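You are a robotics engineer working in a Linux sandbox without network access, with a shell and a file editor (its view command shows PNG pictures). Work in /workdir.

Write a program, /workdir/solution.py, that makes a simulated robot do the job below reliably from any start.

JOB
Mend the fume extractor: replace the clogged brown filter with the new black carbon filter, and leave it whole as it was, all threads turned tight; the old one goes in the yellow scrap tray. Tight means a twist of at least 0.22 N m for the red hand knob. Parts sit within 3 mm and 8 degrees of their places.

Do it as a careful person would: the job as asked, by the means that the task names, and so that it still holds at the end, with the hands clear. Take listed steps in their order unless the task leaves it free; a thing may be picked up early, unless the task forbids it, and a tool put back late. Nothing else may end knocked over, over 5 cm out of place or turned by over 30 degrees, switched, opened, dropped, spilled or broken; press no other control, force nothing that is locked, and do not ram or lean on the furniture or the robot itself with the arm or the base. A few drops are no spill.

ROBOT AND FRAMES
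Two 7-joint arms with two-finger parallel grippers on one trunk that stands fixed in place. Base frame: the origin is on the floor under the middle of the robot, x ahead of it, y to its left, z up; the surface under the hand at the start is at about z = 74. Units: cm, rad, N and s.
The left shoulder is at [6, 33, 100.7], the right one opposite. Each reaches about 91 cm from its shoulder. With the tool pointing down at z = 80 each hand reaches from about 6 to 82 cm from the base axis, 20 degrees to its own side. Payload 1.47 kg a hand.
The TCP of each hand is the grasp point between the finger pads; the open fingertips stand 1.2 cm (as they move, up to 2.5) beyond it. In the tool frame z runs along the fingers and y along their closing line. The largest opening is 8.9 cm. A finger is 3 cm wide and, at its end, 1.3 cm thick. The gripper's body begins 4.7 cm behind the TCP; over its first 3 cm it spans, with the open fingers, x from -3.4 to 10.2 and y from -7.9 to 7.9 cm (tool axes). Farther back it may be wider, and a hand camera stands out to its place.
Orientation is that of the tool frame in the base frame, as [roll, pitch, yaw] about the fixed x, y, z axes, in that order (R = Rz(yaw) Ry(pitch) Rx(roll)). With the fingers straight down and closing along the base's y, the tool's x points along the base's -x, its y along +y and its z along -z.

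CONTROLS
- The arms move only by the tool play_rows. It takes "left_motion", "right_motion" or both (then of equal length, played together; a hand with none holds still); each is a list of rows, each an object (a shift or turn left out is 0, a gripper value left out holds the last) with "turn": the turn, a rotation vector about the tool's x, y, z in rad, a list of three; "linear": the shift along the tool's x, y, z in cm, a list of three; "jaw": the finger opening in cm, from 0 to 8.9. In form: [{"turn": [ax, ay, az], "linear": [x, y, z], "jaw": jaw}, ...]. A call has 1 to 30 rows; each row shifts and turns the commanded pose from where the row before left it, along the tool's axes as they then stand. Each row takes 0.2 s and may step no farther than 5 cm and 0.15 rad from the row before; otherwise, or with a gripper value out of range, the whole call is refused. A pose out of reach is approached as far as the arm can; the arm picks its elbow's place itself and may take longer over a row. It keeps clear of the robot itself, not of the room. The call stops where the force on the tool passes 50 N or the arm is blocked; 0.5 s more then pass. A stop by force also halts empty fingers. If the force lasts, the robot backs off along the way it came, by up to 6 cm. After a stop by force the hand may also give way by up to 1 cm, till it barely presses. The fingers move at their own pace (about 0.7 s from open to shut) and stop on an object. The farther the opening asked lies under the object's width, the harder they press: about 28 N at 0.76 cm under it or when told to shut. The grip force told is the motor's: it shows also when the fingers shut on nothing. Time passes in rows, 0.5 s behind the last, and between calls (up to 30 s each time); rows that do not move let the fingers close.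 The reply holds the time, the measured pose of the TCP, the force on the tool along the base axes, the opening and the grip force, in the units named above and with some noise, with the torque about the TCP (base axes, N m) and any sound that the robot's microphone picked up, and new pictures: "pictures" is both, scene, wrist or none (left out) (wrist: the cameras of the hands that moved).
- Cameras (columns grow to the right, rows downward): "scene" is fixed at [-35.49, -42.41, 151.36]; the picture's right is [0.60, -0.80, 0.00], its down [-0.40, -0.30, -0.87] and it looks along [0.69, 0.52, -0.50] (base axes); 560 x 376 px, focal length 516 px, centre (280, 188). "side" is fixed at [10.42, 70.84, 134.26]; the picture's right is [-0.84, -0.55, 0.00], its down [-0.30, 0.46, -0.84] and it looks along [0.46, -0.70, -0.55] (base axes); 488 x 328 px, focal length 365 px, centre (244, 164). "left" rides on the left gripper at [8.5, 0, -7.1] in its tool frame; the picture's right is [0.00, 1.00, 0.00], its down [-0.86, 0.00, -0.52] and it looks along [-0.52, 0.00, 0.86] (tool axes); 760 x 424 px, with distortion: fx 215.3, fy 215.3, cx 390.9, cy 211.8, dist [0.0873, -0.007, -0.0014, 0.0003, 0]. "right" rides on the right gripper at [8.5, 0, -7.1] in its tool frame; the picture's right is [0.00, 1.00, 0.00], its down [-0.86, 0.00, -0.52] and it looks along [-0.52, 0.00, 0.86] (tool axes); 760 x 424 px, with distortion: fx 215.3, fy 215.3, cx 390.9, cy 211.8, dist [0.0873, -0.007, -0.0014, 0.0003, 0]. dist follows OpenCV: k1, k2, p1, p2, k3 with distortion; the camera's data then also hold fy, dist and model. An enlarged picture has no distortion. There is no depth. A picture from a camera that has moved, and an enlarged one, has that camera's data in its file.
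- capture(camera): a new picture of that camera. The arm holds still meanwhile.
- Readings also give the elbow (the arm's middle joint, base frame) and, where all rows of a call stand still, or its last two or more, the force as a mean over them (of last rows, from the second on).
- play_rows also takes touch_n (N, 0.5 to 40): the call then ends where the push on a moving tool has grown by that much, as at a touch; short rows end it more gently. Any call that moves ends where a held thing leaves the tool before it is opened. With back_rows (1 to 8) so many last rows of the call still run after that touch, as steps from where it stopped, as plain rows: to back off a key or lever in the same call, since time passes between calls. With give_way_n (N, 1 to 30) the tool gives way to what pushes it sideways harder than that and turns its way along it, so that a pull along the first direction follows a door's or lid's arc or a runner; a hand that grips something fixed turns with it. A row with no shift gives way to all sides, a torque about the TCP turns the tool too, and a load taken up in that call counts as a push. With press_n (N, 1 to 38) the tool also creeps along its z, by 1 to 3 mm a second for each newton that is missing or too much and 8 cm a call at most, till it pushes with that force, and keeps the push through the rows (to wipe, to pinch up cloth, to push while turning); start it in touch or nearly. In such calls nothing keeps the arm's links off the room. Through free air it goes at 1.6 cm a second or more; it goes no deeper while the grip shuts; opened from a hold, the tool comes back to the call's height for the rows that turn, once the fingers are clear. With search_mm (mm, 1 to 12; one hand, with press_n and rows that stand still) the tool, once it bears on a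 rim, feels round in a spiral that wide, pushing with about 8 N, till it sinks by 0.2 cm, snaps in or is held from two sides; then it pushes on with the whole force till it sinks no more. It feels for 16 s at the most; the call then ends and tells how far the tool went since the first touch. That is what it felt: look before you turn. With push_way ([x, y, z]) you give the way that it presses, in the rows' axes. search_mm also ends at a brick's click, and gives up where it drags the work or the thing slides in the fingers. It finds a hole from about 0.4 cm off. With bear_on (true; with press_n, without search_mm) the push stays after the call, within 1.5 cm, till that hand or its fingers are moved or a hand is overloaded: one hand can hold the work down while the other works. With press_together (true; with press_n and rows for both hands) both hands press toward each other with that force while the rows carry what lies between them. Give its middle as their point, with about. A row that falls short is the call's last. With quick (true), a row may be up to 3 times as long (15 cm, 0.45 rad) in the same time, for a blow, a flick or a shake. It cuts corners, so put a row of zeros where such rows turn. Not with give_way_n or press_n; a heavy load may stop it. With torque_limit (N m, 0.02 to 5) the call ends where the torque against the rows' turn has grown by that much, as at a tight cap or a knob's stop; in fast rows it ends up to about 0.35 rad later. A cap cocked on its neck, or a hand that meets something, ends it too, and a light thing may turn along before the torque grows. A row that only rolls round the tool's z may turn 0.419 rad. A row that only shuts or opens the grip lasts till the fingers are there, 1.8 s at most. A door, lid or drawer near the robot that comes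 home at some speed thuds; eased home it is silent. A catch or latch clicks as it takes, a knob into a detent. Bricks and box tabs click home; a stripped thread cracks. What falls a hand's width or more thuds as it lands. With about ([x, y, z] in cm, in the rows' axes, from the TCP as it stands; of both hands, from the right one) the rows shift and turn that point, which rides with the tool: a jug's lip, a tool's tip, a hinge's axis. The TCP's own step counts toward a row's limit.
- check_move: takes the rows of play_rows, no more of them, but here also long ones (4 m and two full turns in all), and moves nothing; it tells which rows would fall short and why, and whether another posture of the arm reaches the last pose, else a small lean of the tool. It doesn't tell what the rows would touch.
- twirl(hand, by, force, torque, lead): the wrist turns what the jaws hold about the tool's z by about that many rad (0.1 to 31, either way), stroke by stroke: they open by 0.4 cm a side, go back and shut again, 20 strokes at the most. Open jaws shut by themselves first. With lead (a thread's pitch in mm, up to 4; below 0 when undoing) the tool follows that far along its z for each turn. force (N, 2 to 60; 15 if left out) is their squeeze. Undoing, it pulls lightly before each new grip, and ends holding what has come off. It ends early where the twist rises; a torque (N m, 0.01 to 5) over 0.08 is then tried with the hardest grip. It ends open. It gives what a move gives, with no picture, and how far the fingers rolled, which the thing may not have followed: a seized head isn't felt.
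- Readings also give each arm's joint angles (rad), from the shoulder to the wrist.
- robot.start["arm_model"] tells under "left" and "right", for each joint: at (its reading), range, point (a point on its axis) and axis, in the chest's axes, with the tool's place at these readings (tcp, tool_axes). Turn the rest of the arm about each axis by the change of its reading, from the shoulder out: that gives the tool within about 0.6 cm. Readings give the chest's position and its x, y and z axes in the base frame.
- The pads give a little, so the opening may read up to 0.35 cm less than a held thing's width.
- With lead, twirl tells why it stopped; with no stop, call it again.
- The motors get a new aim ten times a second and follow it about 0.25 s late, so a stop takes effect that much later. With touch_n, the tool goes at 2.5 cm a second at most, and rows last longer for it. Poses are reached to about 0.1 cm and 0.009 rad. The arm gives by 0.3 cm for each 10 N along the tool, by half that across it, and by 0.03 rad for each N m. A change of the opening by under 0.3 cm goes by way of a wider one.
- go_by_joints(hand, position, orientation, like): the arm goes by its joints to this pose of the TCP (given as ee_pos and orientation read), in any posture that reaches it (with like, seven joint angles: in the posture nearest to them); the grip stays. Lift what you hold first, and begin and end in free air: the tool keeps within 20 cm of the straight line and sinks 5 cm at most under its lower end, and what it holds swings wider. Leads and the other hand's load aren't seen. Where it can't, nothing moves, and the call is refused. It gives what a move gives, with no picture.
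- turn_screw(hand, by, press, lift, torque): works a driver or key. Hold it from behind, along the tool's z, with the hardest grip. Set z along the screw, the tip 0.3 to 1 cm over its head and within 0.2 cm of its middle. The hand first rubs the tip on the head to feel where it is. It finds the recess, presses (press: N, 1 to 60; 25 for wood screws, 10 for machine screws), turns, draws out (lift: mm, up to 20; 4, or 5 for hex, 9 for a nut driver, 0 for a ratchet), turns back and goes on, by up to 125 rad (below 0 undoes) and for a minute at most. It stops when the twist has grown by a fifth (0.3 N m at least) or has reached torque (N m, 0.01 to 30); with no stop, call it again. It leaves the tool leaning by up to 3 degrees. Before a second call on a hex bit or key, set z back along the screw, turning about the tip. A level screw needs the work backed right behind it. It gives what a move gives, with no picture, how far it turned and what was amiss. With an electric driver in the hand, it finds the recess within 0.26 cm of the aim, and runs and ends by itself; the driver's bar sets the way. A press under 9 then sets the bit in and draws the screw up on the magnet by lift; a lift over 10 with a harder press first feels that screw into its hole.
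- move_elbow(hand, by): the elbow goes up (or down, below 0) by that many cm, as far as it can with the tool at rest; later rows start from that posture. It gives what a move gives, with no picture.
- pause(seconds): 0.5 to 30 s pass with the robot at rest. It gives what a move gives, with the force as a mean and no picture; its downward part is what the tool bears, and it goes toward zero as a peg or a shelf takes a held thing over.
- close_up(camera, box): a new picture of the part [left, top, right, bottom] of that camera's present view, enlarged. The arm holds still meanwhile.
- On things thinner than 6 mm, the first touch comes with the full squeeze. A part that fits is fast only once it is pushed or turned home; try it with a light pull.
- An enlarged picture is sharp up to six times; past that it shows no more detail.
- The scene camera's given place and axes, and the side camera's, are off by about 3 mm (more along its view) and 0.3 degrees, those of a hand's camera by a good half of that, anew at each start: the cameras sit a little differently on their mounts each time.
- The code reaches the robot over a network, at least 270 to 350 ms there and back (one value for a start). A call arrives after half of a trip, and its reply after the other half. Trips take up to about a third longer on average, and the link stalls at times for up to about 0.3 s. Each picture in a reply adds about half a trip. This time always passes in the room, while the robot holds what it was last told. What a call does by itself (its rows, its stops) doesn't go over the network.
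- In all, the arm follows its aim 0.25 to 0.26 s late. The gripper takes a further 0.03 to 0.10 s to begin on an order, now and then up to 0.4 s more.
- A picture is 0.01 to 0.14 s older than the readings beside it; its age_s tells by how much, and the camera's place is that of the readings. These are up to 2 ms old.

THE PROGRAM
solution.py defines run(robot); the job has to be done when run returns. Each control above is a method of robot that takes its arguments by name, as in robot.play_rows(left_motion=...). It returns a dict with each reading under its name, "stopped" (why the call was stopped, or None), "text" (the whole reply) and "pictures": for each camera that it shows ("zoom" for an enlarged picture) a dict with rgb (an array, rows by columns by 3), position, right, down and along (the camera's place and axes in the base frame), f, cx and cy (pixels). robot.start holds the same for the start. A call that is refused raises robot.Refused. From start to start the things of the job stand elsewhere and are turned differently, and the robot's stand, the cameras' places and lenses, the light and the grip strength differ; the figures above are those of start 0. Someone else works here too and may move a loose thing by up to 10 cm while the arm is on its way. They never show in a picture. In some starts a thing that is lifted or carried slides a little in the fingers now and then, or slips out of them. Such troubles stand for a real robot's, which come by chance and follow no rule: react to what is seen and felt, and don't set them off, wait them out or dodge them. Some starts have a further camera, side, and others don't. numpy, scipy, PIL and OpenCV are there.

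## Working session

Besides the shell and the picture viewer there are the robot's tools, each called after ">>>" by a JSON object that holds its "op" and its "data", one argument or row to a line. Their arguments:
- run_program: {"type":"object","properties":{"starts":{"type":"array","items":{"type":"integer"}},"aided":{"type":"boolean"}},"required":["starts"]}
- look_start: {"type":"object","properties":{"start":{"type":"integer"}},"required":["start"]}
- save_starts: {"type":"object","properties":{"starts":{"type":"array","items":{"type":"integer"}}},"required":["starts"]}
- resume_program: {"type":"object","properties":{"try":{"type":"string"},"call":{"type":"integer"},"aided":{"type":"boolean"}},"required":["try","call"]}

Start 0 reads:
clock: 0.0
left_ee_pos: [35.36, 29.88, 109.6]
left_orientation: [3.142, 0.0, -3.141]
left_ft_force: [-0.2, 0.1, 0.5]
left_torque: [-0.01, -0.03, -0.01]
left_finger_gap: 8.86
left_grip_force: 0.2
left_joint angles: [0.983, -0.778, -0.546, 2.197, -0.374, 1.639, -2.594]
left_elbow: [-1.19, 48.88, 124.71]
right_ee_pos: [37.73, -10.43, 113.4]
right_orientation: [-3.142, 0.0, 3.141]
right_ft_force: [0.1, -0.3, -0.6]
right_torque: [0.01, 0.0, -0.01]
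right_finger_gap: 8.87
right_grip_force: 0.1
right_joint angles: [0.909, -0.284, -0.237, 1.845, -0.066, 1.574, -2.459]
right_elbow: [4.8, -36.37, 130.12]
chest position: [0.02, 0.01, 100.69]
chest axes: [[1.0, -0.0002, 0.0], [0.0002, 1.0, 0.0], [0.0, 0.0, 1.0]]
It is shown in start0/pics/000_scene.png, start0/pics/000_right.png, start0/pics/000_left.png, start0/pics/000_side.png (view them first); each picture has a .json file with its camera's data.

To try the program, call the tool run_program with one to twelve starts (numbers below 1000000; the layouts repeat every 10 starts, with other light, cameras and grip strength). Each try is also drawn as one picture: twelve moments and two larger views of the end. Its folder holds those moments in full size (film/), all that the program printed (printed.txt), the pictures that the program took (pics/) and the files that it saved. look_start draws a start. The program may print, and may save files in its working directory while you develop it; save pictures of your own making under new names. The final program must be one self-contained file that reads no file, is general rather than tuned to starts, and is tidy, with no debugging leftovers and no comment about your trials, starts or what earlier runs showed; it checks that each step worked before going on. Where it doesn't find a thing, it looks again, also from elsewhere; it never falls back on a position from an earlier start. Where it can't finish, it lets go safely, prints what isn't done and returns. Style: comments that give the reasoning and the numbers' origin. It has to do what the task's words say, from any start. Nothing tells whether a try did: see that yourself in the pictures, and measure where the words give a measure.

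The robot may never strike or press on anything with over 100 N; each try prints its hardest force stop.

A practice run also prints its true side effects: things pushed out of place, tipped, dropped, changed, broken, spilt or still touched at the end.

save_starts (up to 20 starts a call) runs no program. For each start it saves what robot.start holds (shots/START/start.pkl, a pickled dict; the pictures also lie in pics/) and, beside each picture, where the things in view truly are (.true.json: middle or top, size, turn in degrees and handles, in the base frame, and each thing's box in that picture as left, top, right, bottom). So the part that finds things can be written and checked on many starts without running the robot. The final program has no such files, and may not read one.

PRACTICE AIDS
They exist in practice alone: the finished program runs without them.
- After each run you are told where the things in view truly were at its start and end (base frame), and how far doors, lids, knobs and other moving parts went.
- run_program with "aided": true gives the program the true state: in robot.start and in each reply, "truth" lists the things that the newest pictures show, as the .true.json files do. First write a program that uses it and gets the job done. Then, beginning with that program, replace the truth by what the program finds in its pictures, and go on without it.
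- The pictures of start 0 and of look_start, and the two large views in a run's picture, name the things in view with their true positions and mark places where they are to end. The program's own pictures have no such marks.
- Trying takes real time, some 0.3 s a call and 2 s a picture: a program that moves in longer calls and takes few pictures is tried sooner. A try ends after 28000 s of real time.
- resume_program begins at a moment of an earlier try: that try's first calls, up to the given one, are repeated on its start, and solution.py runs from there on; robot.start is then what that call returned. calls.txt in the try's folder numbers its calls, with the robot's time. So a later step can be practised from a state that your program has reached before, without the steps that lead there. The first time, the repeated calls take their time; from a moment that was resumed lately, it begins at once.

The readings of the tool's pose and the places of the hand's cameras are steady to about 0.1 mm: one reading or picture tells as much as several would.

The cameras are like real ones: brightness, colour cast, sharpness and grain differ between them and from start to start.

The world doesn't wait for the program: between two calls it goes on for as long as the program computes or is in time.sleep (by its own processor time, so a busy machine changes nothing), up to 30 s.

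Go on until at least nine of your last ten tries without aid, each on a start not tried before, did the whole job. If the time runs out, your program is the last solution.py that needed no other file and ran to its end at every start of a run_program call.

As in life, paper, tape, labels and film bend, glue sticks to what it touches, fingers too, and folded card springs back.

```bash
cd /workdir; ls -laR . | head -50; cat start0/pics/*.json; nproc; free -g
```

```text
.:
total 16
drwxr-xr-x  4 agent agent 4096 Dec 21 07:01 .
drwxr-xr-x 22 root  root  4096 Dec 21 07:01 ..
drwxr-xr-x  2 agent agent 4096 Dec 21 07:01 pics
drwxr-xr-x  3 agent agent 4096 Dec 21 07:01 start0

./pics:
total 8
drwxr-xr-x 2 agent agent 4096 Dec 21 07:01 .
drwxr-xr-x 4 agent agent 4096 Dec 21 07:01 ..

./start0:
total 12
drwxr-xr-x 3 agent agent 4096 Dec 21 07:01 .
drwxr-xr-x 4 agent agent 4096 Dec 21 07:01 ..
drwxr-xr-x 2 agent agent 4096 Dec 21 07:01 pics

./start0/pics:
total 1432
drwxr-xr-x 2 agent agent   4096 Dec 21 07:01 .
drwxr-xr-x 3 agent agent   4096 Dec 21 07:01 ..
-rw-r--r-- 1 agent agent    273 Jan  1  1970 000_left.json
-rw-r--r-- 1 agent agent 459458 Jan  1  1970 000_left.png
-rw-r--r-- 1 agent agent    274 Jan  1  1970 000_right.json
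-rw-r--r-- 1 agent agent 453762 Jan  1  1970 000_right.png
-rw-r--r-- 1 agent agent    197 Jan  1  1970 000_scene.json
-rw-r--r-- 1 agent agent 274799 Jan  1  1970 000_scene.png
-rw-r--r-- 1 agent agent    190 Jan  1  1970 000_side.json
-rw-r--r-- 1 agent agent 243511 Jan  1  1970 000_side.png
{"position": [26.82, 29.88, 116.71], "right": [0.0011, 1.0, -0.0001], "down": [0.8558, -0.0009, 0.5173], "along": [0.5173, -0.0006, -0.8558], "f": 215.3, "cx": 390.9, "cy": 211.8, "fy": 215.3, "dist": [0.0873, -0.007, -0.0014, 0.0003, 0], "model": "radial", "age_s": 0.034}{"position": [29.31, -10.36, 120.48], "right": [0.0009, 1.0, -0.0001], "down": [0.8559, -0.0006, 0.5173], "along": [0.5173, -0.0006, -0.8559], "f": 215.3, "cx": 390.9, "cy": 211.8, "fy": 215.3, "dist": [0.0873, -0.007, -0.0014, 0.0003, 0], "model": "radial", "age_s": 0.022}{"position": [-35.49, -42.41, 151.36], "right": [0.5988, -0.8009, 0.0], "down": [-0.4005, -0.2995, -0.866], "along": [0.6936, 0.5185, -0.5001], "f": 516.5, "cx": 280.0, "cy": 188.0, "age_s": 0.064}{"position": [10.42, 70.84, 134.26], "right": [-0.8353, -0.5498, 0.0], "down": [-0.3, 0.4558, -0.838], "along": [0.4607, -0.7, -0.5457], "f": 364.8, "cx": 244.0, "cy": 164.0, "age_s": 0.056}2
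               total        used        free      shared  buff/cache   available
Mem:               3           0           3           0           0           3
Swap:              0           0           0
```

View /workdir/start0/pics/000_scene.png

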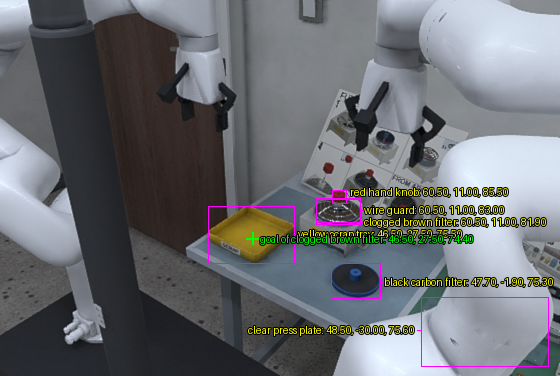

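View /workdir/start0/pics/000_right.png

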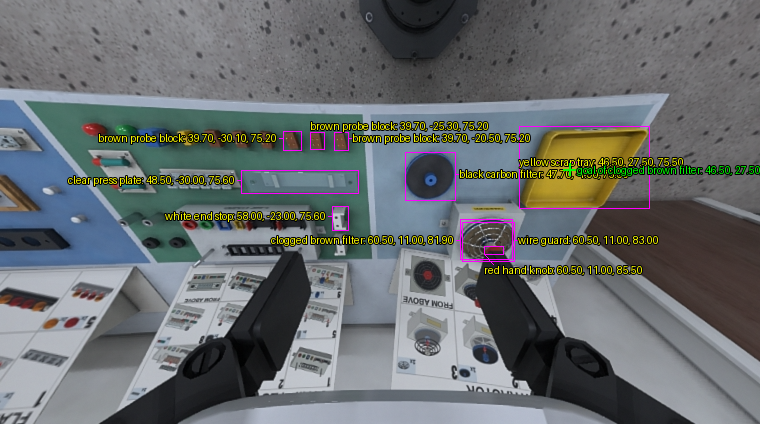

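View /workdir/start0/pics/000_left.png

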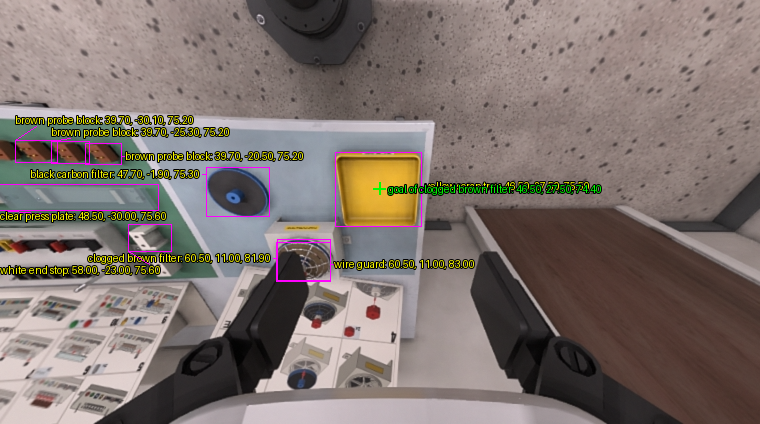

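View /workdir/start0/pics/000_side.png

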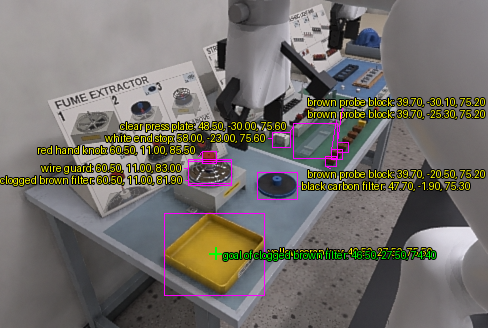

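>>> {"op": "save_starts", "data": {
  "starts": [0,1,2,3,4,5,6,7,8,9,10,11,12,13,14,15,16,17,18,19]
}}

```text
shots/0: start.pkl, pics/000_scene.true.json, pics/000_right.true.json, pics/000_left.true.json, pics/000_side.true.json
shots/1: start.pkl, pics/000_scene.true.json, pics/000_right.true.json, pics/000_left.true.json, pics/000_side.true.json
shots/2: start.pkl, pics/000_scene.true.json, pics/000_right.true.json, pics/000_left.true.json, pics/000_side.true.json
shots/3: start.pkl, pics/000_scene.true.json, pics/000_right.true.json, pics/000_left.true.json, pics/000_side.true.json
shots/4: start.pkl, pics/000_scene.true.json, pics/000_right.true.json, pics/000_left.true.json, pics/000_side.true.json
shots/5: start.pkl, pics/000_scene.true.json, pics/000_right.true.json, pics/000_left.true.json, pics/000_side.true.json
shots/6: start.pkl, pics/000_scene.true.json, pics/000_right.true.json, pics/000_left.true.json, pics/000_side.true.json
shots/7: start.pkl, pics/000_scene.true.json, pics/000_right.true.json, pics/000_left.true.json, pics/000_side.true.json
shots/8: start.pkl, pics/000_scene.true.json, pics/000_right.true.json, pics/000_left.true.json, pics/000_side.true.json
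shots/9: start.pkl, pics/000_scene.true.json, pics/000_right.true.json, pics/000_left.true.json, pics/000_side.true.json
shots/10: start.pkl, pics/000_scene.true.json, pics/000_right.true.json, pics/000_left.true.json, pics/000_side.true.json
shots/11: start.pkl, pics/000_scene.true.json, pics/000_right.true.json, pics/000_left.true.json, pics/000_side.true.json
shots/12: start.pkl, pics/000_scene.true.json, pics/000_right.true.json, pics/000_left.true.json, pics/000_side.true.json
shots/13: start.pkl, pics/000_scene.true.json, pics/000_right.true.json, pics/000_left.true.json, pics/000_side.true.json
shots/14: start.pkl, pics/000_scene.true.json, pics/000_right.true.json, pics/000_left.true.json, pics/000_side.true.json
shots/15: start.pkl, pics/000_scene.true.json, pics/000_right.true.json, pics/000_left.true.json, pics/000_side.true.json
shots/16: start.pkl, pics/000_scene.true.json, pics/000_right.true.json, pics/000_left.true.json, pics/000_side.true.json
shots/17: start.pkl, pics/000_scene.true.json, pics/000_right.true.json, pics/000_left.true.json, pics/000_side.true.json
shots/18: start.pkl, pics/000_scene.true.json, pics/000_right.true.json, pics/000_left.true.json, pics/000_side.true.json
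shots/19: start.pkl, pics/000_scene.true.json, pics/000_right.true.json, pics/000_left.true.json, pics/000_side.true.json
```

```bash
cd /workdir; ls -R shots | head -40; cat shots/0/pics/*.true.json | head -150; python3 -c "import cv2, scipy, numpy, sys; print(cv2.__version__, scipy.__version__, numpy.__version__, sys.version)"; pip list 2>/dev/null
```

```text
shots:
0
1
10
11
12
13
14
15
16
17
18
19
2
3
4
5
6
7
8
9

shots/0:
pics
start.pkl

shots/0/pics:
000_left.json
000_left.png
000_left.true.json
000_right.json
000_right.png
000_right.true.json
000_scene.json
000_scene.png
000_scene.true.json
000_side.json
000_side.png
000_side.true.json

{"time_s": 0.0, "things": [{"name": "black carbon filter", "centre": [47.7, -1.9, 75.3], "size": [11.0, 11.0, 2.6], "yaw": 130.0, "tilt": 0, "foot_top_z": [74.0, 76.6], "box": [206, 167, 269, 216]}, {"name": "wire guard", "centre": [60.5, 11.0, 83.0], "size": [11.3, 11.1, 2.9], "yaw": -90.0, "tilt": 0, "foot_top_z": [81.5, 84.5], "box": [276, 242, 330, 281]}, {"name": "red hand knob", "centre": [60.5, 11.0, 85.5], "size": [3.6, 3.6, 2.0], "yaw": -90.0, "tilt": 0, "foot_top_z": [84.5, 86.5]}, {"name": "clogged brown filter", "centre": [60.5, 11.0, 81.9], "size": [11.0, 11.0, 2.6], "yaw": -90.0, "tilt": 0, "foot_top_z": [80.6, 83.2], "box": [277, 239, 330, 280]}, {"name": "fume scrap", "top": [46.5, 27.5, 74.4], "size": [15.4, 15.4], "yaw": -90.0}, {"name": "yellow scrap tray", "centre": [46.5, 27.5, 75.5], "size": [16.0, 16.0, 3.0], "yaw": -90.0, "tilt": 0, "foot_top_z": [74.0, 77.0], "box": [335, 152, 421, 226]}, {"name": "brown probe block", "centre": [39.7, -20.5, 75.2], "size": [1.8, 3.0, 2.5], "yaw": -84.0, "tilt": 0, "foot_top_z": [74.0, 76.5], "box": [85, 143, 121, 164]}, {"name": "brown probe block", "centre": [39.7, -25.3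, 75.2], "size": [1.8, 3.0, 2.5], "yaw": -90.0, "tilt": 0, "foot_top_z": [74.0, 76.5], "box": [51, 141, 89, 163]}, {"name": "brown probe block", "centre": [39.7, -30.1, 75.2], "size": [1.8, 3.0, 2.5], "yaw": -83.0, "tilt": 0, "foot_top_z": [74.0, 76.5], "box": [15, 140, 57, 162]}, {"name": "clear press plate", "centre": [48.5, -30.0, 75.6], "size": [23.8, 4.8, 0.8], "yaw": -90.0, "tilt": 0, "foot_top_z": [75.2, 76.0], "box": [-14, 184, 158, 210]}, {"name": "white end stop", "centre": [58.0, -23.0, 75.6], "size": [2.8, 4.8, 3.2], "yaw": -90.0, "tilt": 0, "foot_top_z": [74.0, 77.2], "box": [128, 224, 171, 251]}]}{"time_s": 0.0, "things": [{"name": "black carbon filter", "centre": [47.7, -1.9, 75.3], "size": [11.0, 11.0, 2.6], "yaw": 130.0, "tilt": 0, "foot_top_z": [74.0, 76.6], "box": [405, 152, 455, 200]}, {"name": "wire guard", "centre": [60.5, 11.0, 83.0], "size": [11.3, 11.1, 2.9], "yaw": -90.0, "tilt": 0, "foot_top_z": [81.5, 84.5], "box": [462, 222, 514, 261]}, {"name": "red hand knob", "centre": [60.5, 11.0, 85.5], "size": [3.6, 3.6, 2.0], "yaw": -90.0, "tilt": 0, "foot_top_z": [84.5, 86.5], "box": [484, 246, 503, 254]}, {"name": "clogged brown filter", "centre": [60.5, 11.0, 81.9], "size": [11.0, 11.0, 2.6], "yaw": -90.0, "tilt": 0, "foot_top_z": [80.6, 83.2], "box": [460, 219, 512, 259]}, {"name": "fume scrap", "top": [46.5, 27.5, 74.4], "size": [15.4, 15.4], "yaw": -90.0}, {"name": "yellow scrap tray", "centre": [46.5, 27.5, 75.5], "size": [16.0, 16.0, 3.0], "yaw": -90.0, "tilt": 0, "foot_top_z": [74.0, 77.0], "box": [519, 126, 649, 208]}, {"name": "brown probe block", "centre": [39.7, -20.5, 75.2], "size": [1.8, 3.0, 2.5], "yaw": -84.0, "tilt": 0, "foot_top_z": [74.0, 76.5], "box": [334, 132, 348, 150]}, {"name": "brown probe block", "centre": [39.7, -25.3, 75.2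], "size": [1.8, 3.0, 2.5], "yaw": -90.0, "tilt": 0, "foot_top_z": [74.0, 76.5], "box": [310, 132, 324, 149]}, {"name": "brown probe block", "centre": [39.7, -30.1, 75.2], "size": [1.8, 3.0, 2.5], "yaw": -83.0, "tilt": 0, "foot_top_z": [74.0, 76.5], "box": [283, 131, 301, 150]}, {"name": "clear press plate", "centre": [48.5, -30.0, 75.6], "size": [23.8, 4.8, 0.8], "yaw": -90.0, "tilt": 0, "foot_top_z": [75.2, 76.0], "box": [241, 170, 358, 193]}, {"name": "white end stop", "centre": [58.0, -23.0, 75.6], "size": [2.8, 4.8, 3.2], "yaw": -90.0, "tilt": 0, "foot_top_z": [74.0, 77.2], "box": [332, 206, 348, 230]}]}{"time_s": 0.0, "things": [{"name": "black carbon filter", "centre": [47.7, -1.9, 75.3], "size": [11.0, 11.0, 2.6], "yaw": 130.0, "tilt": 0, "foot_top_z": [74.0, 76.6], "box": [331, 263, 380, 298]}, {"name": "wire guard", "centre": [60.5, 11.0, 83.0], "size": [11.3, 11.1, 2.9], "yaw": -90.0, "tilt": 0, "foot_top_z": [81.5, 84.5], "box": [316, 198, 360, 222]}, {"name": "red hand knob", "centre": [60.5, 11.0, 85.5], "size": [3.6, 3.6, 2.0], "yaw": -90.0, "tilt": 0, "foot_top_z": [84.5, 86.5], "box": [332, 190, 346, 203]}, {"name": "clogged brown filter", "centre": [60.5, 11.0, 81.9], "size": [11.0, 11.0, 2.6], "yaw": -90.0, "tilt": 0, "foot_top_z": [80.6, 83.2], "box": [316, 199, 360, 224]}, {"name": "fume scrap", "top": [46.5, 27.5, 74.4], "size": [15.4, 15.4], "yaw": -90.0}, {"name": "yellow scrap tray", "centre": [46.5, 27.5, 75.5], "size": [16.0, 16.0, 3.0], "yaw": -90.0, "tilt": 0, "foot_top_z": [74.0, 77.0], "box": [208, 206, 294, 263]}, {"name": "brown probe block", "centre": [39.7, -20.5, 75.2], "size": [1.8, 3.0, 2.5], "yaw": -84.0, "tilt": 0, "foot_top_z": [74.0, 76.5]}, {"name": "brown probe block", "centre": [39.7, -25.3, 75.2], "size": [1.8, 3.0, 2.5], "yaw":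 -90.0, "tilt": 0, "foot_top_z": [74.0, 76.5]}, {"name": "brown probe block", "centre": [39.7, -30.1, 75.2], "size": [1.8, 3.0, 2.5], "yaw": -83.0, "tilt": 0, "foot_top_z": [74.0, 76.5]}, {"name": "clear press plate", "centre": [48.5, -30.0, 75.6], "size": [23.8, 4.8, 0.8], "yaw": -90.0, "tilt": 0, "foot_top_z": [75.2, 76.0], "box": [421, 297, 548, 366]}, {"name": "white end stop", "centre": [58.0, -23.0, 75.6], "size": [2.8, 4.8, 3.2], "yaw": -90.0, "tilt": 0, "foot_top_z": [74.0, 77.2]}]}{"time_s": 0.0, "things": [{"name": "black carbon filter", "centre": [47.7, -1.9, 75.3], "size": [11.0, 11.0, 2.6], "yaw": 130.0, "tilt": 0, "foot_top_z": [74.0, 76.6], "box": [257, 172, 297, 199]}, {"name": "wire guard", "centre": [60.5, 11.0, 83.0], "size": [11.3, 11.1, 2.9], "yaw": -90.0, "tilt": 0, "foot_top_z": [81.5, 84.5], "box": [188, 159, 231, 183]}, {"name": "red hand knob", "centre": [60.5, 11.0, 85.5], "size": [3.6, 3.6, 2.0], "yaw": -90.0, "tilt": 0, "foot_top_z": [84.5, 86.5], "box": [202, 151, 216, 163]}, {"name": "clogged brown filter", "centre": [60.5, 11.0, 81.9], "size": [11.0, 11.0, 2.6], "yaw": -90.0, "tilt": 0, "foot_top_z": [80.6, 83.2], "box": [188, 161, 231, 185]}, {"name": "fume scrap", "top": [46.5, 27.5, 74.4], "size": [15.4, 15.4], "yaw": -90.0}, {"name": "yellow scrap tray", "centre": [46.5, 27.5, 75.5], "size": [16.0, 16.0, 3.0], "yaw": -90.0, "tilt": 0, "foot_top_z": [74.0, 77.0], "box": [164, 213, 264, 295]}, {"name": "brown probe block", "centre": [39.7, -20.5, 75.2], "size": [1.8, 3.0, 2.5], "yaw": -84.0, "tilt": 0, "foot_top_z": [74.0, 76.5], "box": [325, 156, 336, 166]}, {"name": "brown probe block", "centre": [39.7, -25.3, 75.2], "size": [1.8, 3.0, 2.5], "yaw": -90.0, "tilt": 0, "foot_top_z": [74.0, 76.5], "box": [331, 149, 342, 159]}, {"name": "brown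 probe block", "centre": [39.7, -30.1, 75.2], "size": [1.8, 3.0, 2.5], "yaw": -83.0, "tilt": 0, "foot_top_z": [74.0, 76.5], "box": [337, 142, 348, 152]}, {"name": "clear press plate", "centre": [48.5, -30.0, 75.6], "size": [23.8, 4.8, 0.8], "yaw": -90.0, "tilt": 0, "foot_top_z": [75.2, 76.0], "box": [293, 123, 337, 158]}, {"name": "white end stop", "centre": [58.0, -23.0, 75.6], "size": [2.8, 4.8, 3.2], "yaw": -90.0, "tilt": 0, "foot_top_z": [74.0, 77.2], "box": [272, 132, 290, 147]}]}4.12.0 1.16.1 2.3.5 3.13.15 (main, Aug  5 2026, 12:25:43) [GCC 15.3.0]
```

```bash
cd /workdir; cat > tab.py <<'E'
import json,glob,pickle,numpy as np
for s in range(20):
    d=pickle.load(open(f'shots/{s}/start.pkl','rb'))
    T={}
    for f in glob.glob(f'shots/{s}/pics/*.true.json'):
        for t in json.load(open(f))['things']: T[t['name']]=t
    print(s,list(d['pictures']), 'L',d['left_ee_pos'],d['left_orientation'],'R',d['right_ee_pos'],d['right_orientation'])
    for n in ['red hand knob','wire guard','clogged brown filter','black carbon filter','yellow scrap tray']:
        t=T.get(n)
        print('    ',n,t and (t['centre'],t['size'],t['yaw'],t['foot_top_z']))
    print('    ',[n for n in T])
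d=pickle.load(open(f'shots/0/start.pkl','rb'))
for k,v in d.items():
    if k!='pictures': print(k,v)
for k,v in d['pictures'].items(): print(k,{a:(b if a!='rgb' else b.shape) for a,b in v.items()})
E
python3 tab.py
```

```text
0 ['scene', 'right', 'left', 'side'] L [35.36, 29.88, 109.6] [3.142, 0.0, -3.141] R [37.73, -10.43, 113.4] [-3.142, 0.0, 3.141]
     red hand knob ([60.5, 11.0, 85.5], [3.6, 3.6, 2.0], -90.0, [84.5, 86.5])
     wire guard ([60.5, 11.0, 83.0], [11.3, 11.1, 2.9], -90.0, [81.5, 84.5])
     clogged brown filter ([60.5, 11.0, 81.9], [11.0, 11.0, 2.6], -90.0, [80.6, 83.2])
     black carbon filter ([47.7, -1.9, 75.3], [11.0, 11.0, 2.6], 130.0, [74.0, 76.6])
     yellow scrap tray ([46.5, 27.5, 75.5], [16.0, 16.0, 3.0], -90.0, [74.0, 77.0])
     ['black carbon filter', 'wire guard', 'red hand knob', 'clogged brown filter', 'fume scrap', 'yellow scrap tray', 'brown probe block', 'clear press plate', 'white end stop']
1 ['scene', 'right', 'left', 'side'] L [36.69, 13.68, 111.64] [-3.142, 0.0, -3.141] R [34.74, -18.09, 113.93] [3.141, 0.0, -3.141]
     red hand knob ([55.5, -4.0, 85.5], [3.6, 3.6, 2.0], -90.0, [84.5, 86.5])
     wire guard ([55.5, -4.0, 83.0], [11.3, 11.1, 2.9], -90.0, [81.5, 84.5])
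     clogged brown filter ([55.5, -4.0, 81.9], [11.0, 11.0, 2.6], -90.0, [80.6, 83.2])
     black carbon filter ([42.2, -21.0, 75.3], [11.0, 11.0, 2.6], 21.0, [74.0, 76.6])
     yellow scrap tray ([41.5, 12.5, 75.5], [16.0, 16.0, 3.0], -90.0, [74.0, 77.0])
     ['black carbon filter', 'wire guard', 'red hand knob', 'clogged brown filter', 'fume scrap', 'yellow scrap tray', 'brown probe block']
2 ['scene', 'right', 'left', 'side'] L [38.21, 26.1, 109.33] [-3.141, 0.0, -3.141] R [36.43, -14.38, 108.09] [-3.141, 0.0, -3.141]
     red hand knob ([60.5, 6.0, 85.5], [3.6, 3.6, 2.0], -90.0, [84.5, 86.5])
     wire guard ([60.5, 6.0, 83.0], [11.3, 11.1, 2.9], -90.0, [81.5, 84.5])
     clogged brown filter ([60.5, 6.0, 81.9], [11.0, 11.0, 2.6], -90.0, [80.6, 83.2])
     black carbon filter ([43.8, -11.2, 75.3], [11.0, 11.0, 2.6], 147.0, [74.0, 76.6])
     yellow scrap tray ([46.5, 22.5, 75.5], [16.0, 16.0, 3.0], -90.0, [74.0, 77.0])
     ['black carbon filter', 'wire guard', 'red hand knob', 'clogged brown filter', 'fume scrap', 'brown probe block', 'yellow scrap tray', 'clear press plate', 'white end stop']
3 ['scene', 'right', 'left', 'side'] L [41.83, 19.82, 107.74] [3.141, 0.0, 3.141] R [38.47, -7.36, 108.32] [3.141, 0.0, 3.142]
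     red hand knob ([55.5, 6.0, 85.5], [3.6, 3.6, 2.0], -90.0, [84.5, 86.5])
     wire guard ([55.5, 6.0, 83.0], [11.3, 11.1, 2.9], -90.0, [81.5, 84.5])
     clogged brown filter ([55.5, 6.0, 81.9], [11.0, 11.0, 2.6], -90.0, [80.6, 83.2])
     black carbon filter ([46.8, -7.8, 75.3], [11.0, 11.0, 2.6], -49.0, [74.0, 76.6])
     yellow scrap tray ([41.5, 22.5, 75.5], [16.0, 16.0, 3.0], -90.0, [74.0, 77.0])
     ['black carbon filter', 'wire guard', 'red hand knob', 'clogged brown filter', 'fume scrap', 'yellow scrap tray', 'brown probe block', 'white end stop', 'clear press plate', 'leaflet']
4 ['scene', 'right', 'left', 'side'] L [36.84, 13.26, 108.75] [3.141, 0.0, -3.142] R [35.88, -15.72, 112.6] [3.141, 0.0, 3.142]
     red hand knob ([65.5, -4.0, 85.5], [3.6, 3.6, 2.0], -90.0, [84.5, 86.5])
     wire guard ([65.5, -4.0, 83.0], [11.3, 11.1, 2.9], -90.0, [81.5, 84.5])
     clogged brown filter ([65.5, -4.0, 81.9], [11.0, 11.0, 2.6], -90.0, [80.6, 83.2])
     black carbon filter ([55.6, -19.8, 75.3], [11.0, 11.0, 2.6], 151.0, [74.0, 76.6])
     yellow scrap tray ([51.5, 12.5, 75.5], [16.0, 16.0, 3.0], -90.0, [74.0, 77.0])
     ['black carbon filter', 'wire guard', 'red hand knob', 'clogged brown filter', 'fume scrap', 'yellow scrap tray', 'brown probe block']
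5 ['scene', 'right', 'left', 'side'] L [42.92, 31.77, 105.67] [-3.141, 0.0, -3.141] R [45.97, -5.44, 112.23] [-3.141, 0.0, 3.141]
     red hand knob ([65.5, 11.0, 85.5], [3.6, 3.6, 2.0], -90.0, [84.5, 86.5])
     wire guard ([65.5, 11.0, 83.0], [11.3, 11.1, 2.9], -90.0, [81.5, 84.5])
     clogged brown filter ([65.5, 11.0, 81.9], [11.0, 11.0, 2.6], -90.0, [80.6, 83.2])
     black carbon filter ([52.7, 1.2, 75.3], [11.0, 11.0, 2.6], 111.0, [74.0, 76.6])
     yellow scrap tray ([51.5, 27.5, 75.5], [16.0, 16.0, 3.0], -90.0, [74.0, 77.0])
     ['black carbon filter', 'wire guard', 'red hand knob', 'clogged brown filter', 'fume scrap', 'yellow scrap tray', 'brown probe block', 'white end stop', 'clear press plate']
6 ['scene', 'right', 'left', 'side'] L [33.65, 20.02, 112.59] [3.142, 0.0, -3.141] R [37.75, -10.38, 107.78] [-3.141, 0.0, 3.142]
     red hand knob ([55.5, 6.0, 85.5], [3.6, 3.6, 2.0], -90.0, [84.5, 86.5])
     wire guard ([55.5, 6.0, 83.0], [11.3, 11.1, 2.9], -90.0, [81.5, 84.5])
     clogged brown filter ([55.5, 6.0, 81.9], [11.0, 11.0, 2.6], -90.0, [80.6, 83.2])
     black carbon filter ([42.8, -2.3, 75.3], [11.0, 11.0, 2.6], 72.0, [74.0, 76.6])
     yellow scrap tray ([41.5, 22.5, 75.5], [16.0, 16.0, 3.0], -90.0, [74.0, 77.0])
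     ['black carbon filter', 'wire guard', 'red hand knob', 'clogged brown filter', 'fume scrap', 'brown probe block', 'yellow scrap tray', 'white end stop', 'clear press plate']
7 ['scene', 'right', 'left', 'side'] L [41.74, 20.01, 107.9] [-3.141, 0.0, 3.141] R [43.07, -16.95, 106.01] [3.141, 0.0, -3.142]
     red hand knob ([60.5, -4.0, 85.5], [3.6, 3.6, 2.0], -90.0, [84.5, 86.5])
     wire guard ([60.5, -4.0, 83.0], [11.3, 11.1, 2.9], -90.0, [81.5, 84.5])
     clogged brown filter ([60.5, -4.0, 81.9], [11.0, 11.0, 2.6], -90.0, [80.6, 83.2])
     black carbon filter ([45.7, -9.6, 75.3], [11.0, 11.0, 2.6], 133.0, [74.0, 76.6])
     yellow scrap tray ([46.5, 12.5, 75.5], [16.0, 16.0, 3.0], -90.0, [74.0, 77.0])
     ['black carbon filter', 'wire guard', 'red hand knob', 'clogged brown filter', 'fume scrap', 'yellow scrap tray', 'brown probe block', 'white end stop', 'clear press plate']
8 ['scene', 'right', 'left', 'side'] L [50.56, 8.03, 109.4] [-3.142, 0.0, -3.141] R [35.19, -17.17, 114.32] [-3.141, 0.0, -3.141]
     red hand knob ([60.5, -9.0, 85.5], [3.6, 3.6, 2.0], -90.0, [84.5, 86.5])
     wire guard ([60.5, -9.0, 83.0], [11.3, 11.1, 2.9], -90.0, [81.5, 84.5])
     clogged brown filter ([60.5, -9.0, 81.9], [11.0, 11.0, 2.6], -90.0, [80.6, 83.2])
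     black carbon filter ([43.0, -20.6, 75.3], [11.0, 11.0, 2.6], 82.0, [74.0, 76.6])
     yellow scrap tray ([46.5, 7.5, 75.5], [16.0, 16.0, 3.0], -90.0, [74.0, 77.0])
     ['black carbon filter', 'wire guard', 'red hand knob', 'clogged brown filter', 'fume scrap', 'yellow scrap tray']
9 ['scene', 'right', 'left', 'side'] L [37.94, 9.71, 112.07] [3.142, 0.0, -3.141] R [38.68, -25.41, 108.88] [3.141, 0.0, 3.142]
     red hand knob ([60.5, -4.0, 85.5], [3.6, 3.6, 2.0], -90.0, [84.5, 86.5])
     wire guard ([60.5, -4.0, 83.0], [11.3, 11.1, 2.9], -90.0, [81.5, 84.5])
     clogged brown filter ([60.5, -4.0, 81.9], [11.0, 11.0, 2.6], -90.0, [80.6, 83.2])
     black carbon filter ([51.6, -22.7, 75.3], [11.0, 11.0, 2.6], 94.0, [74.0, 76.6])
     yellow scrap tray ([46.5, 12.5, 75.5], [16.0, 16.0, 3.0], -90.0, [74.0, 77.0])
     ['black carbon filter', 'wire guard', 'red hand knob', 'clogged brown filter', 'fume scrap', 'brown probe block', 'yellow scrap tray', 'clear press plate', 'white end stop']
10 ['scene', 'right', 'left', 'side'] L [36.52, 28.44, 108.34] [-3.142, 0.0, 3.142] R [38.71, -5.98, 110.48] [3.141, 0.0, -3.142]
     red hand knob ([60.5, 11.0, 85.5], [3.6, 3.6, 2.0], -90.0, [84.5, 86.5])
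     wire guard ([60.5, 11.0, 83.0], [11.3, 11.1, 2.9], -90.0, [81.5, 84.5])
     clogged brown filter ([60.5, 11.0, 81.9], [11.0, 11.0, 2.6], -90.0, [80.6, 83.2])
     black carbon filter ([47.7, -1.9, 75.3], [11.0, 11.0, 2.6], 130.0, [74.0, 76.6])
     yellow scrap tray ([46.5, 27.5, 75.5], [16.0, 16.0, 3.0], -90.0, [74.0, 77.0])
     ['black carbon filter', 'wire guard', 'red hand knob', 'clogged brown filter', 'fume scrap', 'yellow scrap tray', 'brown probe block', 'white end stop', 'clear press plate']
11 ['scene', 'right', 'left', 'side'] L [37.65, 10.77, 113.76] [3.142, 0.0, -3.141] R [43.61, -26.88, 104.66] [-3.142, 0.0, 3.141]
     red hand knob ([55.5, -4.0, 85.5], [3.6, 3.6, 2.0], -90.0, [84.5, 86.5])
     wire guard ([55.5, -4.0, 83.0], [11.3, 11.1, 2.9], -90.0, [81.5, 84.5])
     clogged brown filter ([55.5, -4.0, 81.9], [11.0, 11.0, 2.6], -90.0, [80.6, 83.2])
     black carbon filter ([42.2, -21.1, 75.3], [11.0, 11.0, 2.6], 21.0, [74.0, 76.6])
     yellow scrap tray ([41.5, 12.5, 75.5], [16.0, 16.0, 3.0], -90.0, [74.0, 77.0])
     ['black carbon filter', 'wire guard', 'red hand knob', 'clogged brown filter', 'fume scrap', 'brown probe block', 'white end stop', 'clear press plate', 'yellow scrap tray', 'leaflet']
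12 ['scene', 'right', 'left', 'side'] L [35.82, 15.82, 112.1] [-3.142, 0.0, -3.142] R [36.62, -13.86, 108.24] [3.141, 0.0, -3.141]
     red hand knob ([60.5, 6.0, 85.5], [3.6, 3.6, 2.0], -90.0, [84.5, 86.5])
     wire guard ([60.5, 6.0, 83.0], [11.3, 11.1, 2.9], -90.0, [81.5, 84.5])
     clogged brown filter ([60.5, 6.0, 81.9], [11.0, 11.0, 2.6], -90.0, [80.6, 83.2])
     black carbon filter ([43.8, -11.2, 75.3], [11.0, 11.0, 2.6], 147.0, [74.0, 76.6])
     yellow scrap tray ([46.5, 22.5, 75.5], [16.0, 16.0, 3.0], -90.0, [74.0, 77.0])
     ['black carbon filter', 'wire guard', 'red hand knob', 'clogged brown filter', 'fume scrap', 'brown probe block', 'yellow scrap tray', 'clear press plate', 'white end stop']
13 ['scene', 'right', 'left', 'side'] L [31.91, 22.72, 114.7] [-3.141, 0.0, 3.141] R [45.22, -9.93, 105.45] [3.141, 0.0, 3.142]
     red hand knob ([55.5, 6.0, 85.5], [3.6, 3.6, 2.0], -90.0, [84.5, 86.5])
     wire guard ([55.5, 6.0, 83.0], [11.3, 11.1, 2.9], -90.0, [81.5, 84.5])
     clogged brown filter ([55.5, 6.0, 81.9], [11.0, 11.0, 2.6], -90.0, [80.6, 83.2])
     black carbon filter ([46.8, -7.8, 75.3], [11.0, 11.0, 2.6], -49.0, [74.0, 76.6])
     yellow scrap tray ([41.5, 22.5, 75.5], [16.0, 16.0, 3.0], -90.0, [74.0, 77.0])
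     ['black carbon filter', 'wire guard', 'red hand knob', 'clogged brown filter', 'fume scrap', 'brown probe block', 'white end stop', 'clear press plate', 'yellow scrap tray', 'leaflet']
14 ['scene', 'right', 'left', 'side'] L [35.78, 15.94, 111.22] [-3.142, 0.0, 3.142] R [33.86, -19.68, 111.54] [-3.142, 0.0, 3.142]
     red hand knob ([65.5, -4.0, 85.5], [3.6, 3.6, 2.0], -90.0, [84.5, 86.5])
     wire guard ([65.5, -4.0, 83.0], [11.3, 11.1, 2.9], -90.0, [81.5, 84.5])
     clogged brown filter ([65.5, -4.0, 81.9], [11.0, 11.0, 2.6], -90.0, [80.6, 83.2])
     black carbon filter ([55.6, -19.8, 75.3], [11.0, 11.0, 2.6], 151.0, [74.0, 76.6])
     yellow scrap tray ([51.5, 12.5, 75.5], [16.0, 16.0, 3.0], -90.0, [74.0, 77.0])
     ['black carbon filter', 'wire guard', 'red hand knob', 'clogged brown filter', 'fume scrap', 'yellow scrap tray', 'brown probe block']
15 ['scene', 'right', 'left', 'side'] L [38.58, 25.57, 106.99] [3.141, 0.0, 3.141] R [38.56, -6.92, 113.77] [-3.141, 0.0, 3.142]
     red hand knob ([65.5, 11.0, 85.5], [3.6, 3.6, 2.0], -90.0, [84.5, 86.5])
     wire guard ([65.5, 11.0, 83.0], [11.3, 11.1, 2.9], -90.0, [81.5, 84.5])
     clogged brown filter ([65.5, 11.0, 81.9], [11.0, 11.0, 2.6], -90.0, [80.6, 83.2])
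     black carbon filter ([52.7, 1.2, 75.3], [11.0, 11.0, 2.6], 111.0, [74.0, 76.6])
     yellow scrap tray ([51.5, 27.5, 75.5], [16.0, 16.0, 3.0], -90.0, [74.0, 77.0])
     ['black carbon filter', 'wire guard', 'red hand knob', 'clogged brown filter', 'fume scrap', 'yellow scrap tray', 'brown probe block']
16 ['scene', 'right', 'left', 'side'] L [39.8, 23.6, 108.06] [-3.141, 0.002, -3.141] R [37.98, -9.54, 110.67] [3.141, 0.0, -3.141]
     red hand knob ([55.5, 6.0, 85.5], [3.6, 3.6, 2.0], -90.0, [84.5, 86.5])
     wire guard ([55.5, 6.0, 83.0], [11.3, 11.1, 2.9], -90.0, [81.5, 84.5])
     clogged brown filter ([55.5, 6.0, 81.9], [11.0, 11.0, 2.6], -90.0, [80.6, 83.2])
     black carbon filter ([42.8, -2.3, 75.3], [11.0, 11.0, 2.6], 72.0, [74.0, 76.6])
     yellow scrap tray ([41.5, 22.5, 75.5], [16.0, 16.0, 3.0], -90.0, [74.0, 77.0])
     ['black carbon filter', 'wire guard', 'red hand knob', 'clogged brown filter', 'fume scrap', 'yellow scrap tray', 'brown probe block', 'white end stop', 'clear press plate']
17 ['scene', 'right', 'left', 'side'] L [37.48, 11.33, 106.9] [3.141, 0.0, -3.142] R [43.26, -16.4, 106.93] [3.141, 0.0, 3.141]
     red hand knob ([60.5, -4.0, 85.5], [3.6, 3.6, 2.0], -90.0, [84.5, 86.5])
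     wire guard ([60.5, -4.0, 83.0], [11.3, 11.1, 2.9], -90.0, [81.5, 84.5])
     clogged brown filter ([60.5, -4.0, 81.9], [11.0, 11.0, 2.6], -90.0, [80.6, 83.2])
     black carbon filter ([45.7, -9.6, 75.3], [11.0, 11.0, 2.6], 133.0, [74.0, 76.6])
     yellow scrap tray ([46.5, 12.5, 75.5], [16.0, 16.0, 3.0], -90.0, [74.0, 77.0])
     ['black carbon filter', 'wire guard', 'red hand knob', 'clogged brown filter', 'fume scrap', 'yellow scrap tray', 'brown probe block', 'white end stop', 'clear press plate']
18 ['scene', 'right', 'left', 'side'] L [37.94, 9.69, 107.21] [-3.141, 0.0, 3.141] R [41.02, -21.45, 108.65] [3.141, 0.0, -3.141]
     red hand knob ([60.5, -9.0, 85.5], [3.6, 3.6, 2.0], -90.0, [84.5, 86.5])
     wire guard ([60.5, -9.0, 83.0], [11.3, 11.1, 2.9], -90.0, [81.5, 84.5])
     clogged brown filter ([60.5, -9.0, 81.9], [11.0, 11.0, 2.6], -90.0, [80.6, 83.2])
     black carbon filter ([43.0, -20.6, 75.3], [11.0, 11.0, 2.6], 82.0, [74.0, 76.6])
     yellow scrap tray ([46.5, 7.5, 75.5], [16.0, 16.0, 3.0], -90.0, [74.0, 77.0])
     ['black carbon filter', 'wire guard', 'red hand knob', 'clogged brown filter', 'fume scrap', 'yellow scrap tray', 'brown probe block', 'white end stop', 'clear press plate']
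19 ['scene', 'right', 'left', 'side'] L [36.33, 14.66, 112.36] [3.141, 0.0, 3.142] R [35.79, -15.91, 112.97] [-3.141, 0.0, -3.141]
     red hand knob ([60.5, -4.0, 85.5], [3.6, 3.6, 2.0], -90.0, [84.5, 86.5])
     wire guard ([60.5, -4.0, 83.0], [11.3, 11.1, 2.9], -90.0, [81.5, 84.5])
     clogged brown filter ([60.5, -4.0, 81.9], [11.0, 11.0, 2.6], -90.0, [80.6, 83.2])
     black carbon filter ([51.6, -22.7, 75.3], [11.0, 11.0, 2.6], 94.0, [74.0, 76.6])
     yellow scrap tray ([46.5, 12.5, 75.5], [16.0, 16.0, 3.0], -90.0, [74.0, 77.0])
     ['black carbon filter', 'wire guard', 'red hand knob', 'clogged brown filter', 'fume scrap', 'yellow scrap tray', 'brown probe block']
stopped None
text clock: 0.0
left_ee_pos: [35.36, 29.88, 109.6]
left_orientation: [3.142, 0.0, -3.141]
left_ft_force: [-0.2, 0.1, 0.5]
left_torque: [-0.01, -0.03, -0.01]
left_finger_gap: 8.86
left_grip_force: 0.2
left_joint angles: [0.983, -0.778, -0.546, 2.197, -0.374, 1.639, -2.594]
left_elbow: [-1.19, 48.88, 124.71]
right_ee_pos: [37.73, -10.43, 113.4]
right_orientation: [-3.142, 0.0, 3.141]
right_ft_force: [0.1, -0.3, -0.6]
right_torque: [0.01, 0.0, -0.01]
right_finger_gap: 8.87
right_grip_force: 0.1
right_joint angles: [0.909, -0.284, -0.237, 1.845, -0.066, 1.574, -2.459]
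right_elbow: [4.8, -36.37, 130.12]
chest position: [0.02, 0.01, 100.69]
chest axes: [[1.0, -0.0002, 0.0], [0.0002, 1.0, 0.0], [0.0, 0.0, 1.0]]
clock 0.0
left_ee_pos [35.36, 29.88, 109.6]
left_orientation [3.142, 0.0, -3.141]
left_ft_force [-0.2, 0.1, 0.5]
left_torque [-0.01, -0.03, -0.01]
left_finger_gap 8.86
left_grip_force 0.2
left_joint angles [0.983, -0.778, -0.546, 2.197, -0.374, 1.639, -2.594]
left_elbow [-1.19, 48.88, 124.71]
right_ee_pos [37.73, -10.43, 113.4]
right_orientation [-3.142, 0.0, 3.141]
right_ft_force [0.1, -0.3, -0.6]
right_torque [0.01, 0.0, -0.01]
right_finger_gap 8.87
right_grip_force 0.1
right_joint angles [0.909, -0.284, -0.237, 1.845, -0.066, 1.574, -2.459]
right_elbow [4.8, -36.37, 130.12]
chest position [0.02, 0.01, 100.69]
chest axes [[1.0, -0.0002, 0.0], [0.0002, 1.0, 0.0], [0.0, 0.0, 1.0]]
arm_model {'left': {'at': [0.98332, -0.77789, -0.54576, 2.19667, -0.37385, 1.63956, -2.59373], 'range': [[-3.05433, 3.05433], [-2.02458, 2.05949], [-3.05433, 3.05433], [-0.05236, 3.15905], [-3.05433, 3.05433], [-1.65806, 3.10669], [-3.05433, 3.05433]], 'point': [[6.0, 33.0, 0.0], [6.0, 33.0, 0.0], [-5.39, 50.11, 20.87], [-1.35, 48.96, 24.02], [28.86, 33.83, 33.58], [28.86, 33.83, 33.58], [35.35, 29.87, 23.88]], 'axis': [[0.0, 0.0, -1.0], [0.8324, 0.5542, 0.0], [0.3889, -0.5841, -0.7124], [0.5065, 0.7815, -0.3642], [-0.8515, 0.5198, -0.0688], [0.5211, 0.8535, 0.0001], [0.0, 0.0, 1.0]], 'slides': [False, False, False, False, False, False, False], 'tcp': [35.35, 29.87, 8.9], 'tool_axes': [[-1.0, 0.0001, 0.0], [0.0001, 1.0, 0.0], [0.0, 0.0, -1.0]]}, 'right': {'at': [0.91019, -0.28379, -0.23754, 1.84429, -0.06597, 1.57341, -2.45969], 'range': [[-3.05433, 3.05433], [-2.02458, 2.05949], [-3.05433, 3.05433], [-0.05236, 3.15905], [-3.05433, 3.05433], [-1.65806, 3.10669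], [-3.05433, 3.05433]], 'point': [[6.0, -33.0, 0.0], [6.0, -33.0, 0.0], [0.97, -39.48, 28.13], [4.95, -36.37, 29.56], [31.85, -15.2, 37.38], [31.85, -15.2, 37.38], [37.75, -10.41, 27.68]], 'axis': [[0.0, 0.0, 1.0], [-0.7896, 0.6136, 0.0], [-0.1718, -0.2211, 0.96], [-0.6288, 0.7748, 0.0659], [0.7766, 0.63, 0.0027], [-0.63, 0.7766, -0.0001], [0.0001, 0.0, -1.0]], 'slides': [False, False, False, False, False, False, False], 'tcp': [37.75, -10.41, 12.7], 'tool_axes': [[-1.0, 0.0002, -0.0001], [0.0002, 1.0, 0.0], [0.0001, 0.0, -1.0]]}}
scene {'position': array([-35.49, -42.41, 151.36]), 'right': array([ 0.5988, -0.8009,  0.    ]), 'down': array([-0.4005, -0.2995, -0.866 ]), 'along': array([ 0.6936,  0.5185, -0.5001]), 'f': 516.5, 'cx': 280.0, 'cy': 188.0, 'age_s': 0.064, 'rgb': (376, 560, 3)}
right {'position': array([ 29.31, -10.36, 120.48]), 'right': array([ 9.e-04,  1.e+00, -1.e-04]), 'down': array([ 8.559e-01, -6.000e-04,  5.173e-01]), 'along': array([ 5.173e-01, -6.000e-04, -8.559e-01]), 'f': 215.3, 'cx': 390.9, 'cy': 211.8, 'fy': 215.3, 'dist': array([ 0.0873, -0.007 , -0.0014,  0.0003,  0.    ]), 'model': 'radial', 'age_s': 0.022, 'rgb': (424, 760, 3)}
left {'position': array([ 26.82,  29.88, 116.71]), 'right': array([ 1.1e-03,  1.0e+00, -1.0e-04]), 'down': array([ 0.8558, -0.0009,  0.5173]), 'along': array([ 5.173e-01, -6.000e-04, -8.558e-01]), 'f': 215.3, 'cx': 390.9, 'cy': 211.8, 'fy': 215.3, 'dist': array([ 0.0873, -0.007 , -0.0014,  0.0003,  0.    ]), 'model': 'radial', 'age_s': 0.034, 'rgb': (424, 760, 3)}
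side {'position': array([ 10.42,  70.84, 134.26]), 'right': array([-0.8353, -0.5498,  0.    ]), 'down': array([-0.3   ,  0.4558, -0.838 ]), 'along': array([ 0.4607, -0.7   , -0.5457]), 'f': 364.8, 'cx': 244.0, 'cy': 164.0, 'age_s': 0.056, 'rgb': (328, 488, 3)}
```

```bash
cd /workdir; cat > mont.py <<'E'
import sys,cv2,numpy as np
# usage: mont.py out cols scale files...
out=sys.argv[1]; cols=int(sys.argv[2]); sc=float(sys.argv[3]); fs=sys.argv[4:]
ims=[cv2.imread(f) for f in fs]
ims=[cv2.resize(i,None,fx=sc,fy=sc,interpolation=cv2.INTER_AREA if sc<1 else cv2.INTER_CUBIC) for i in ims]
h=max(i.shape[0] for i in ims); w=max(i.shape[1] for i in ims)
rows=(len(ims)+cols-1)//cols
M=np.zeros((h*rows,w*cols,3),np.uint8)
for k,i in enumerate(ims):
    r,c=divmod(k,cols); M[r*h:r*h+i.shape[0],c*w:c*w+i.shape[1]]=i
    cv2.putText(M,'/'.join(fs[k].split('/')[-3:]),(c*w+3,r*h+12),0,0.4,(0,255,255),1)
cv2.imwrite(out,M)
E
python3 mont.py m.png 2 1 shots/{1,2,3,4,5,8}/pics/000_right.png
```

```text
(no output)
```

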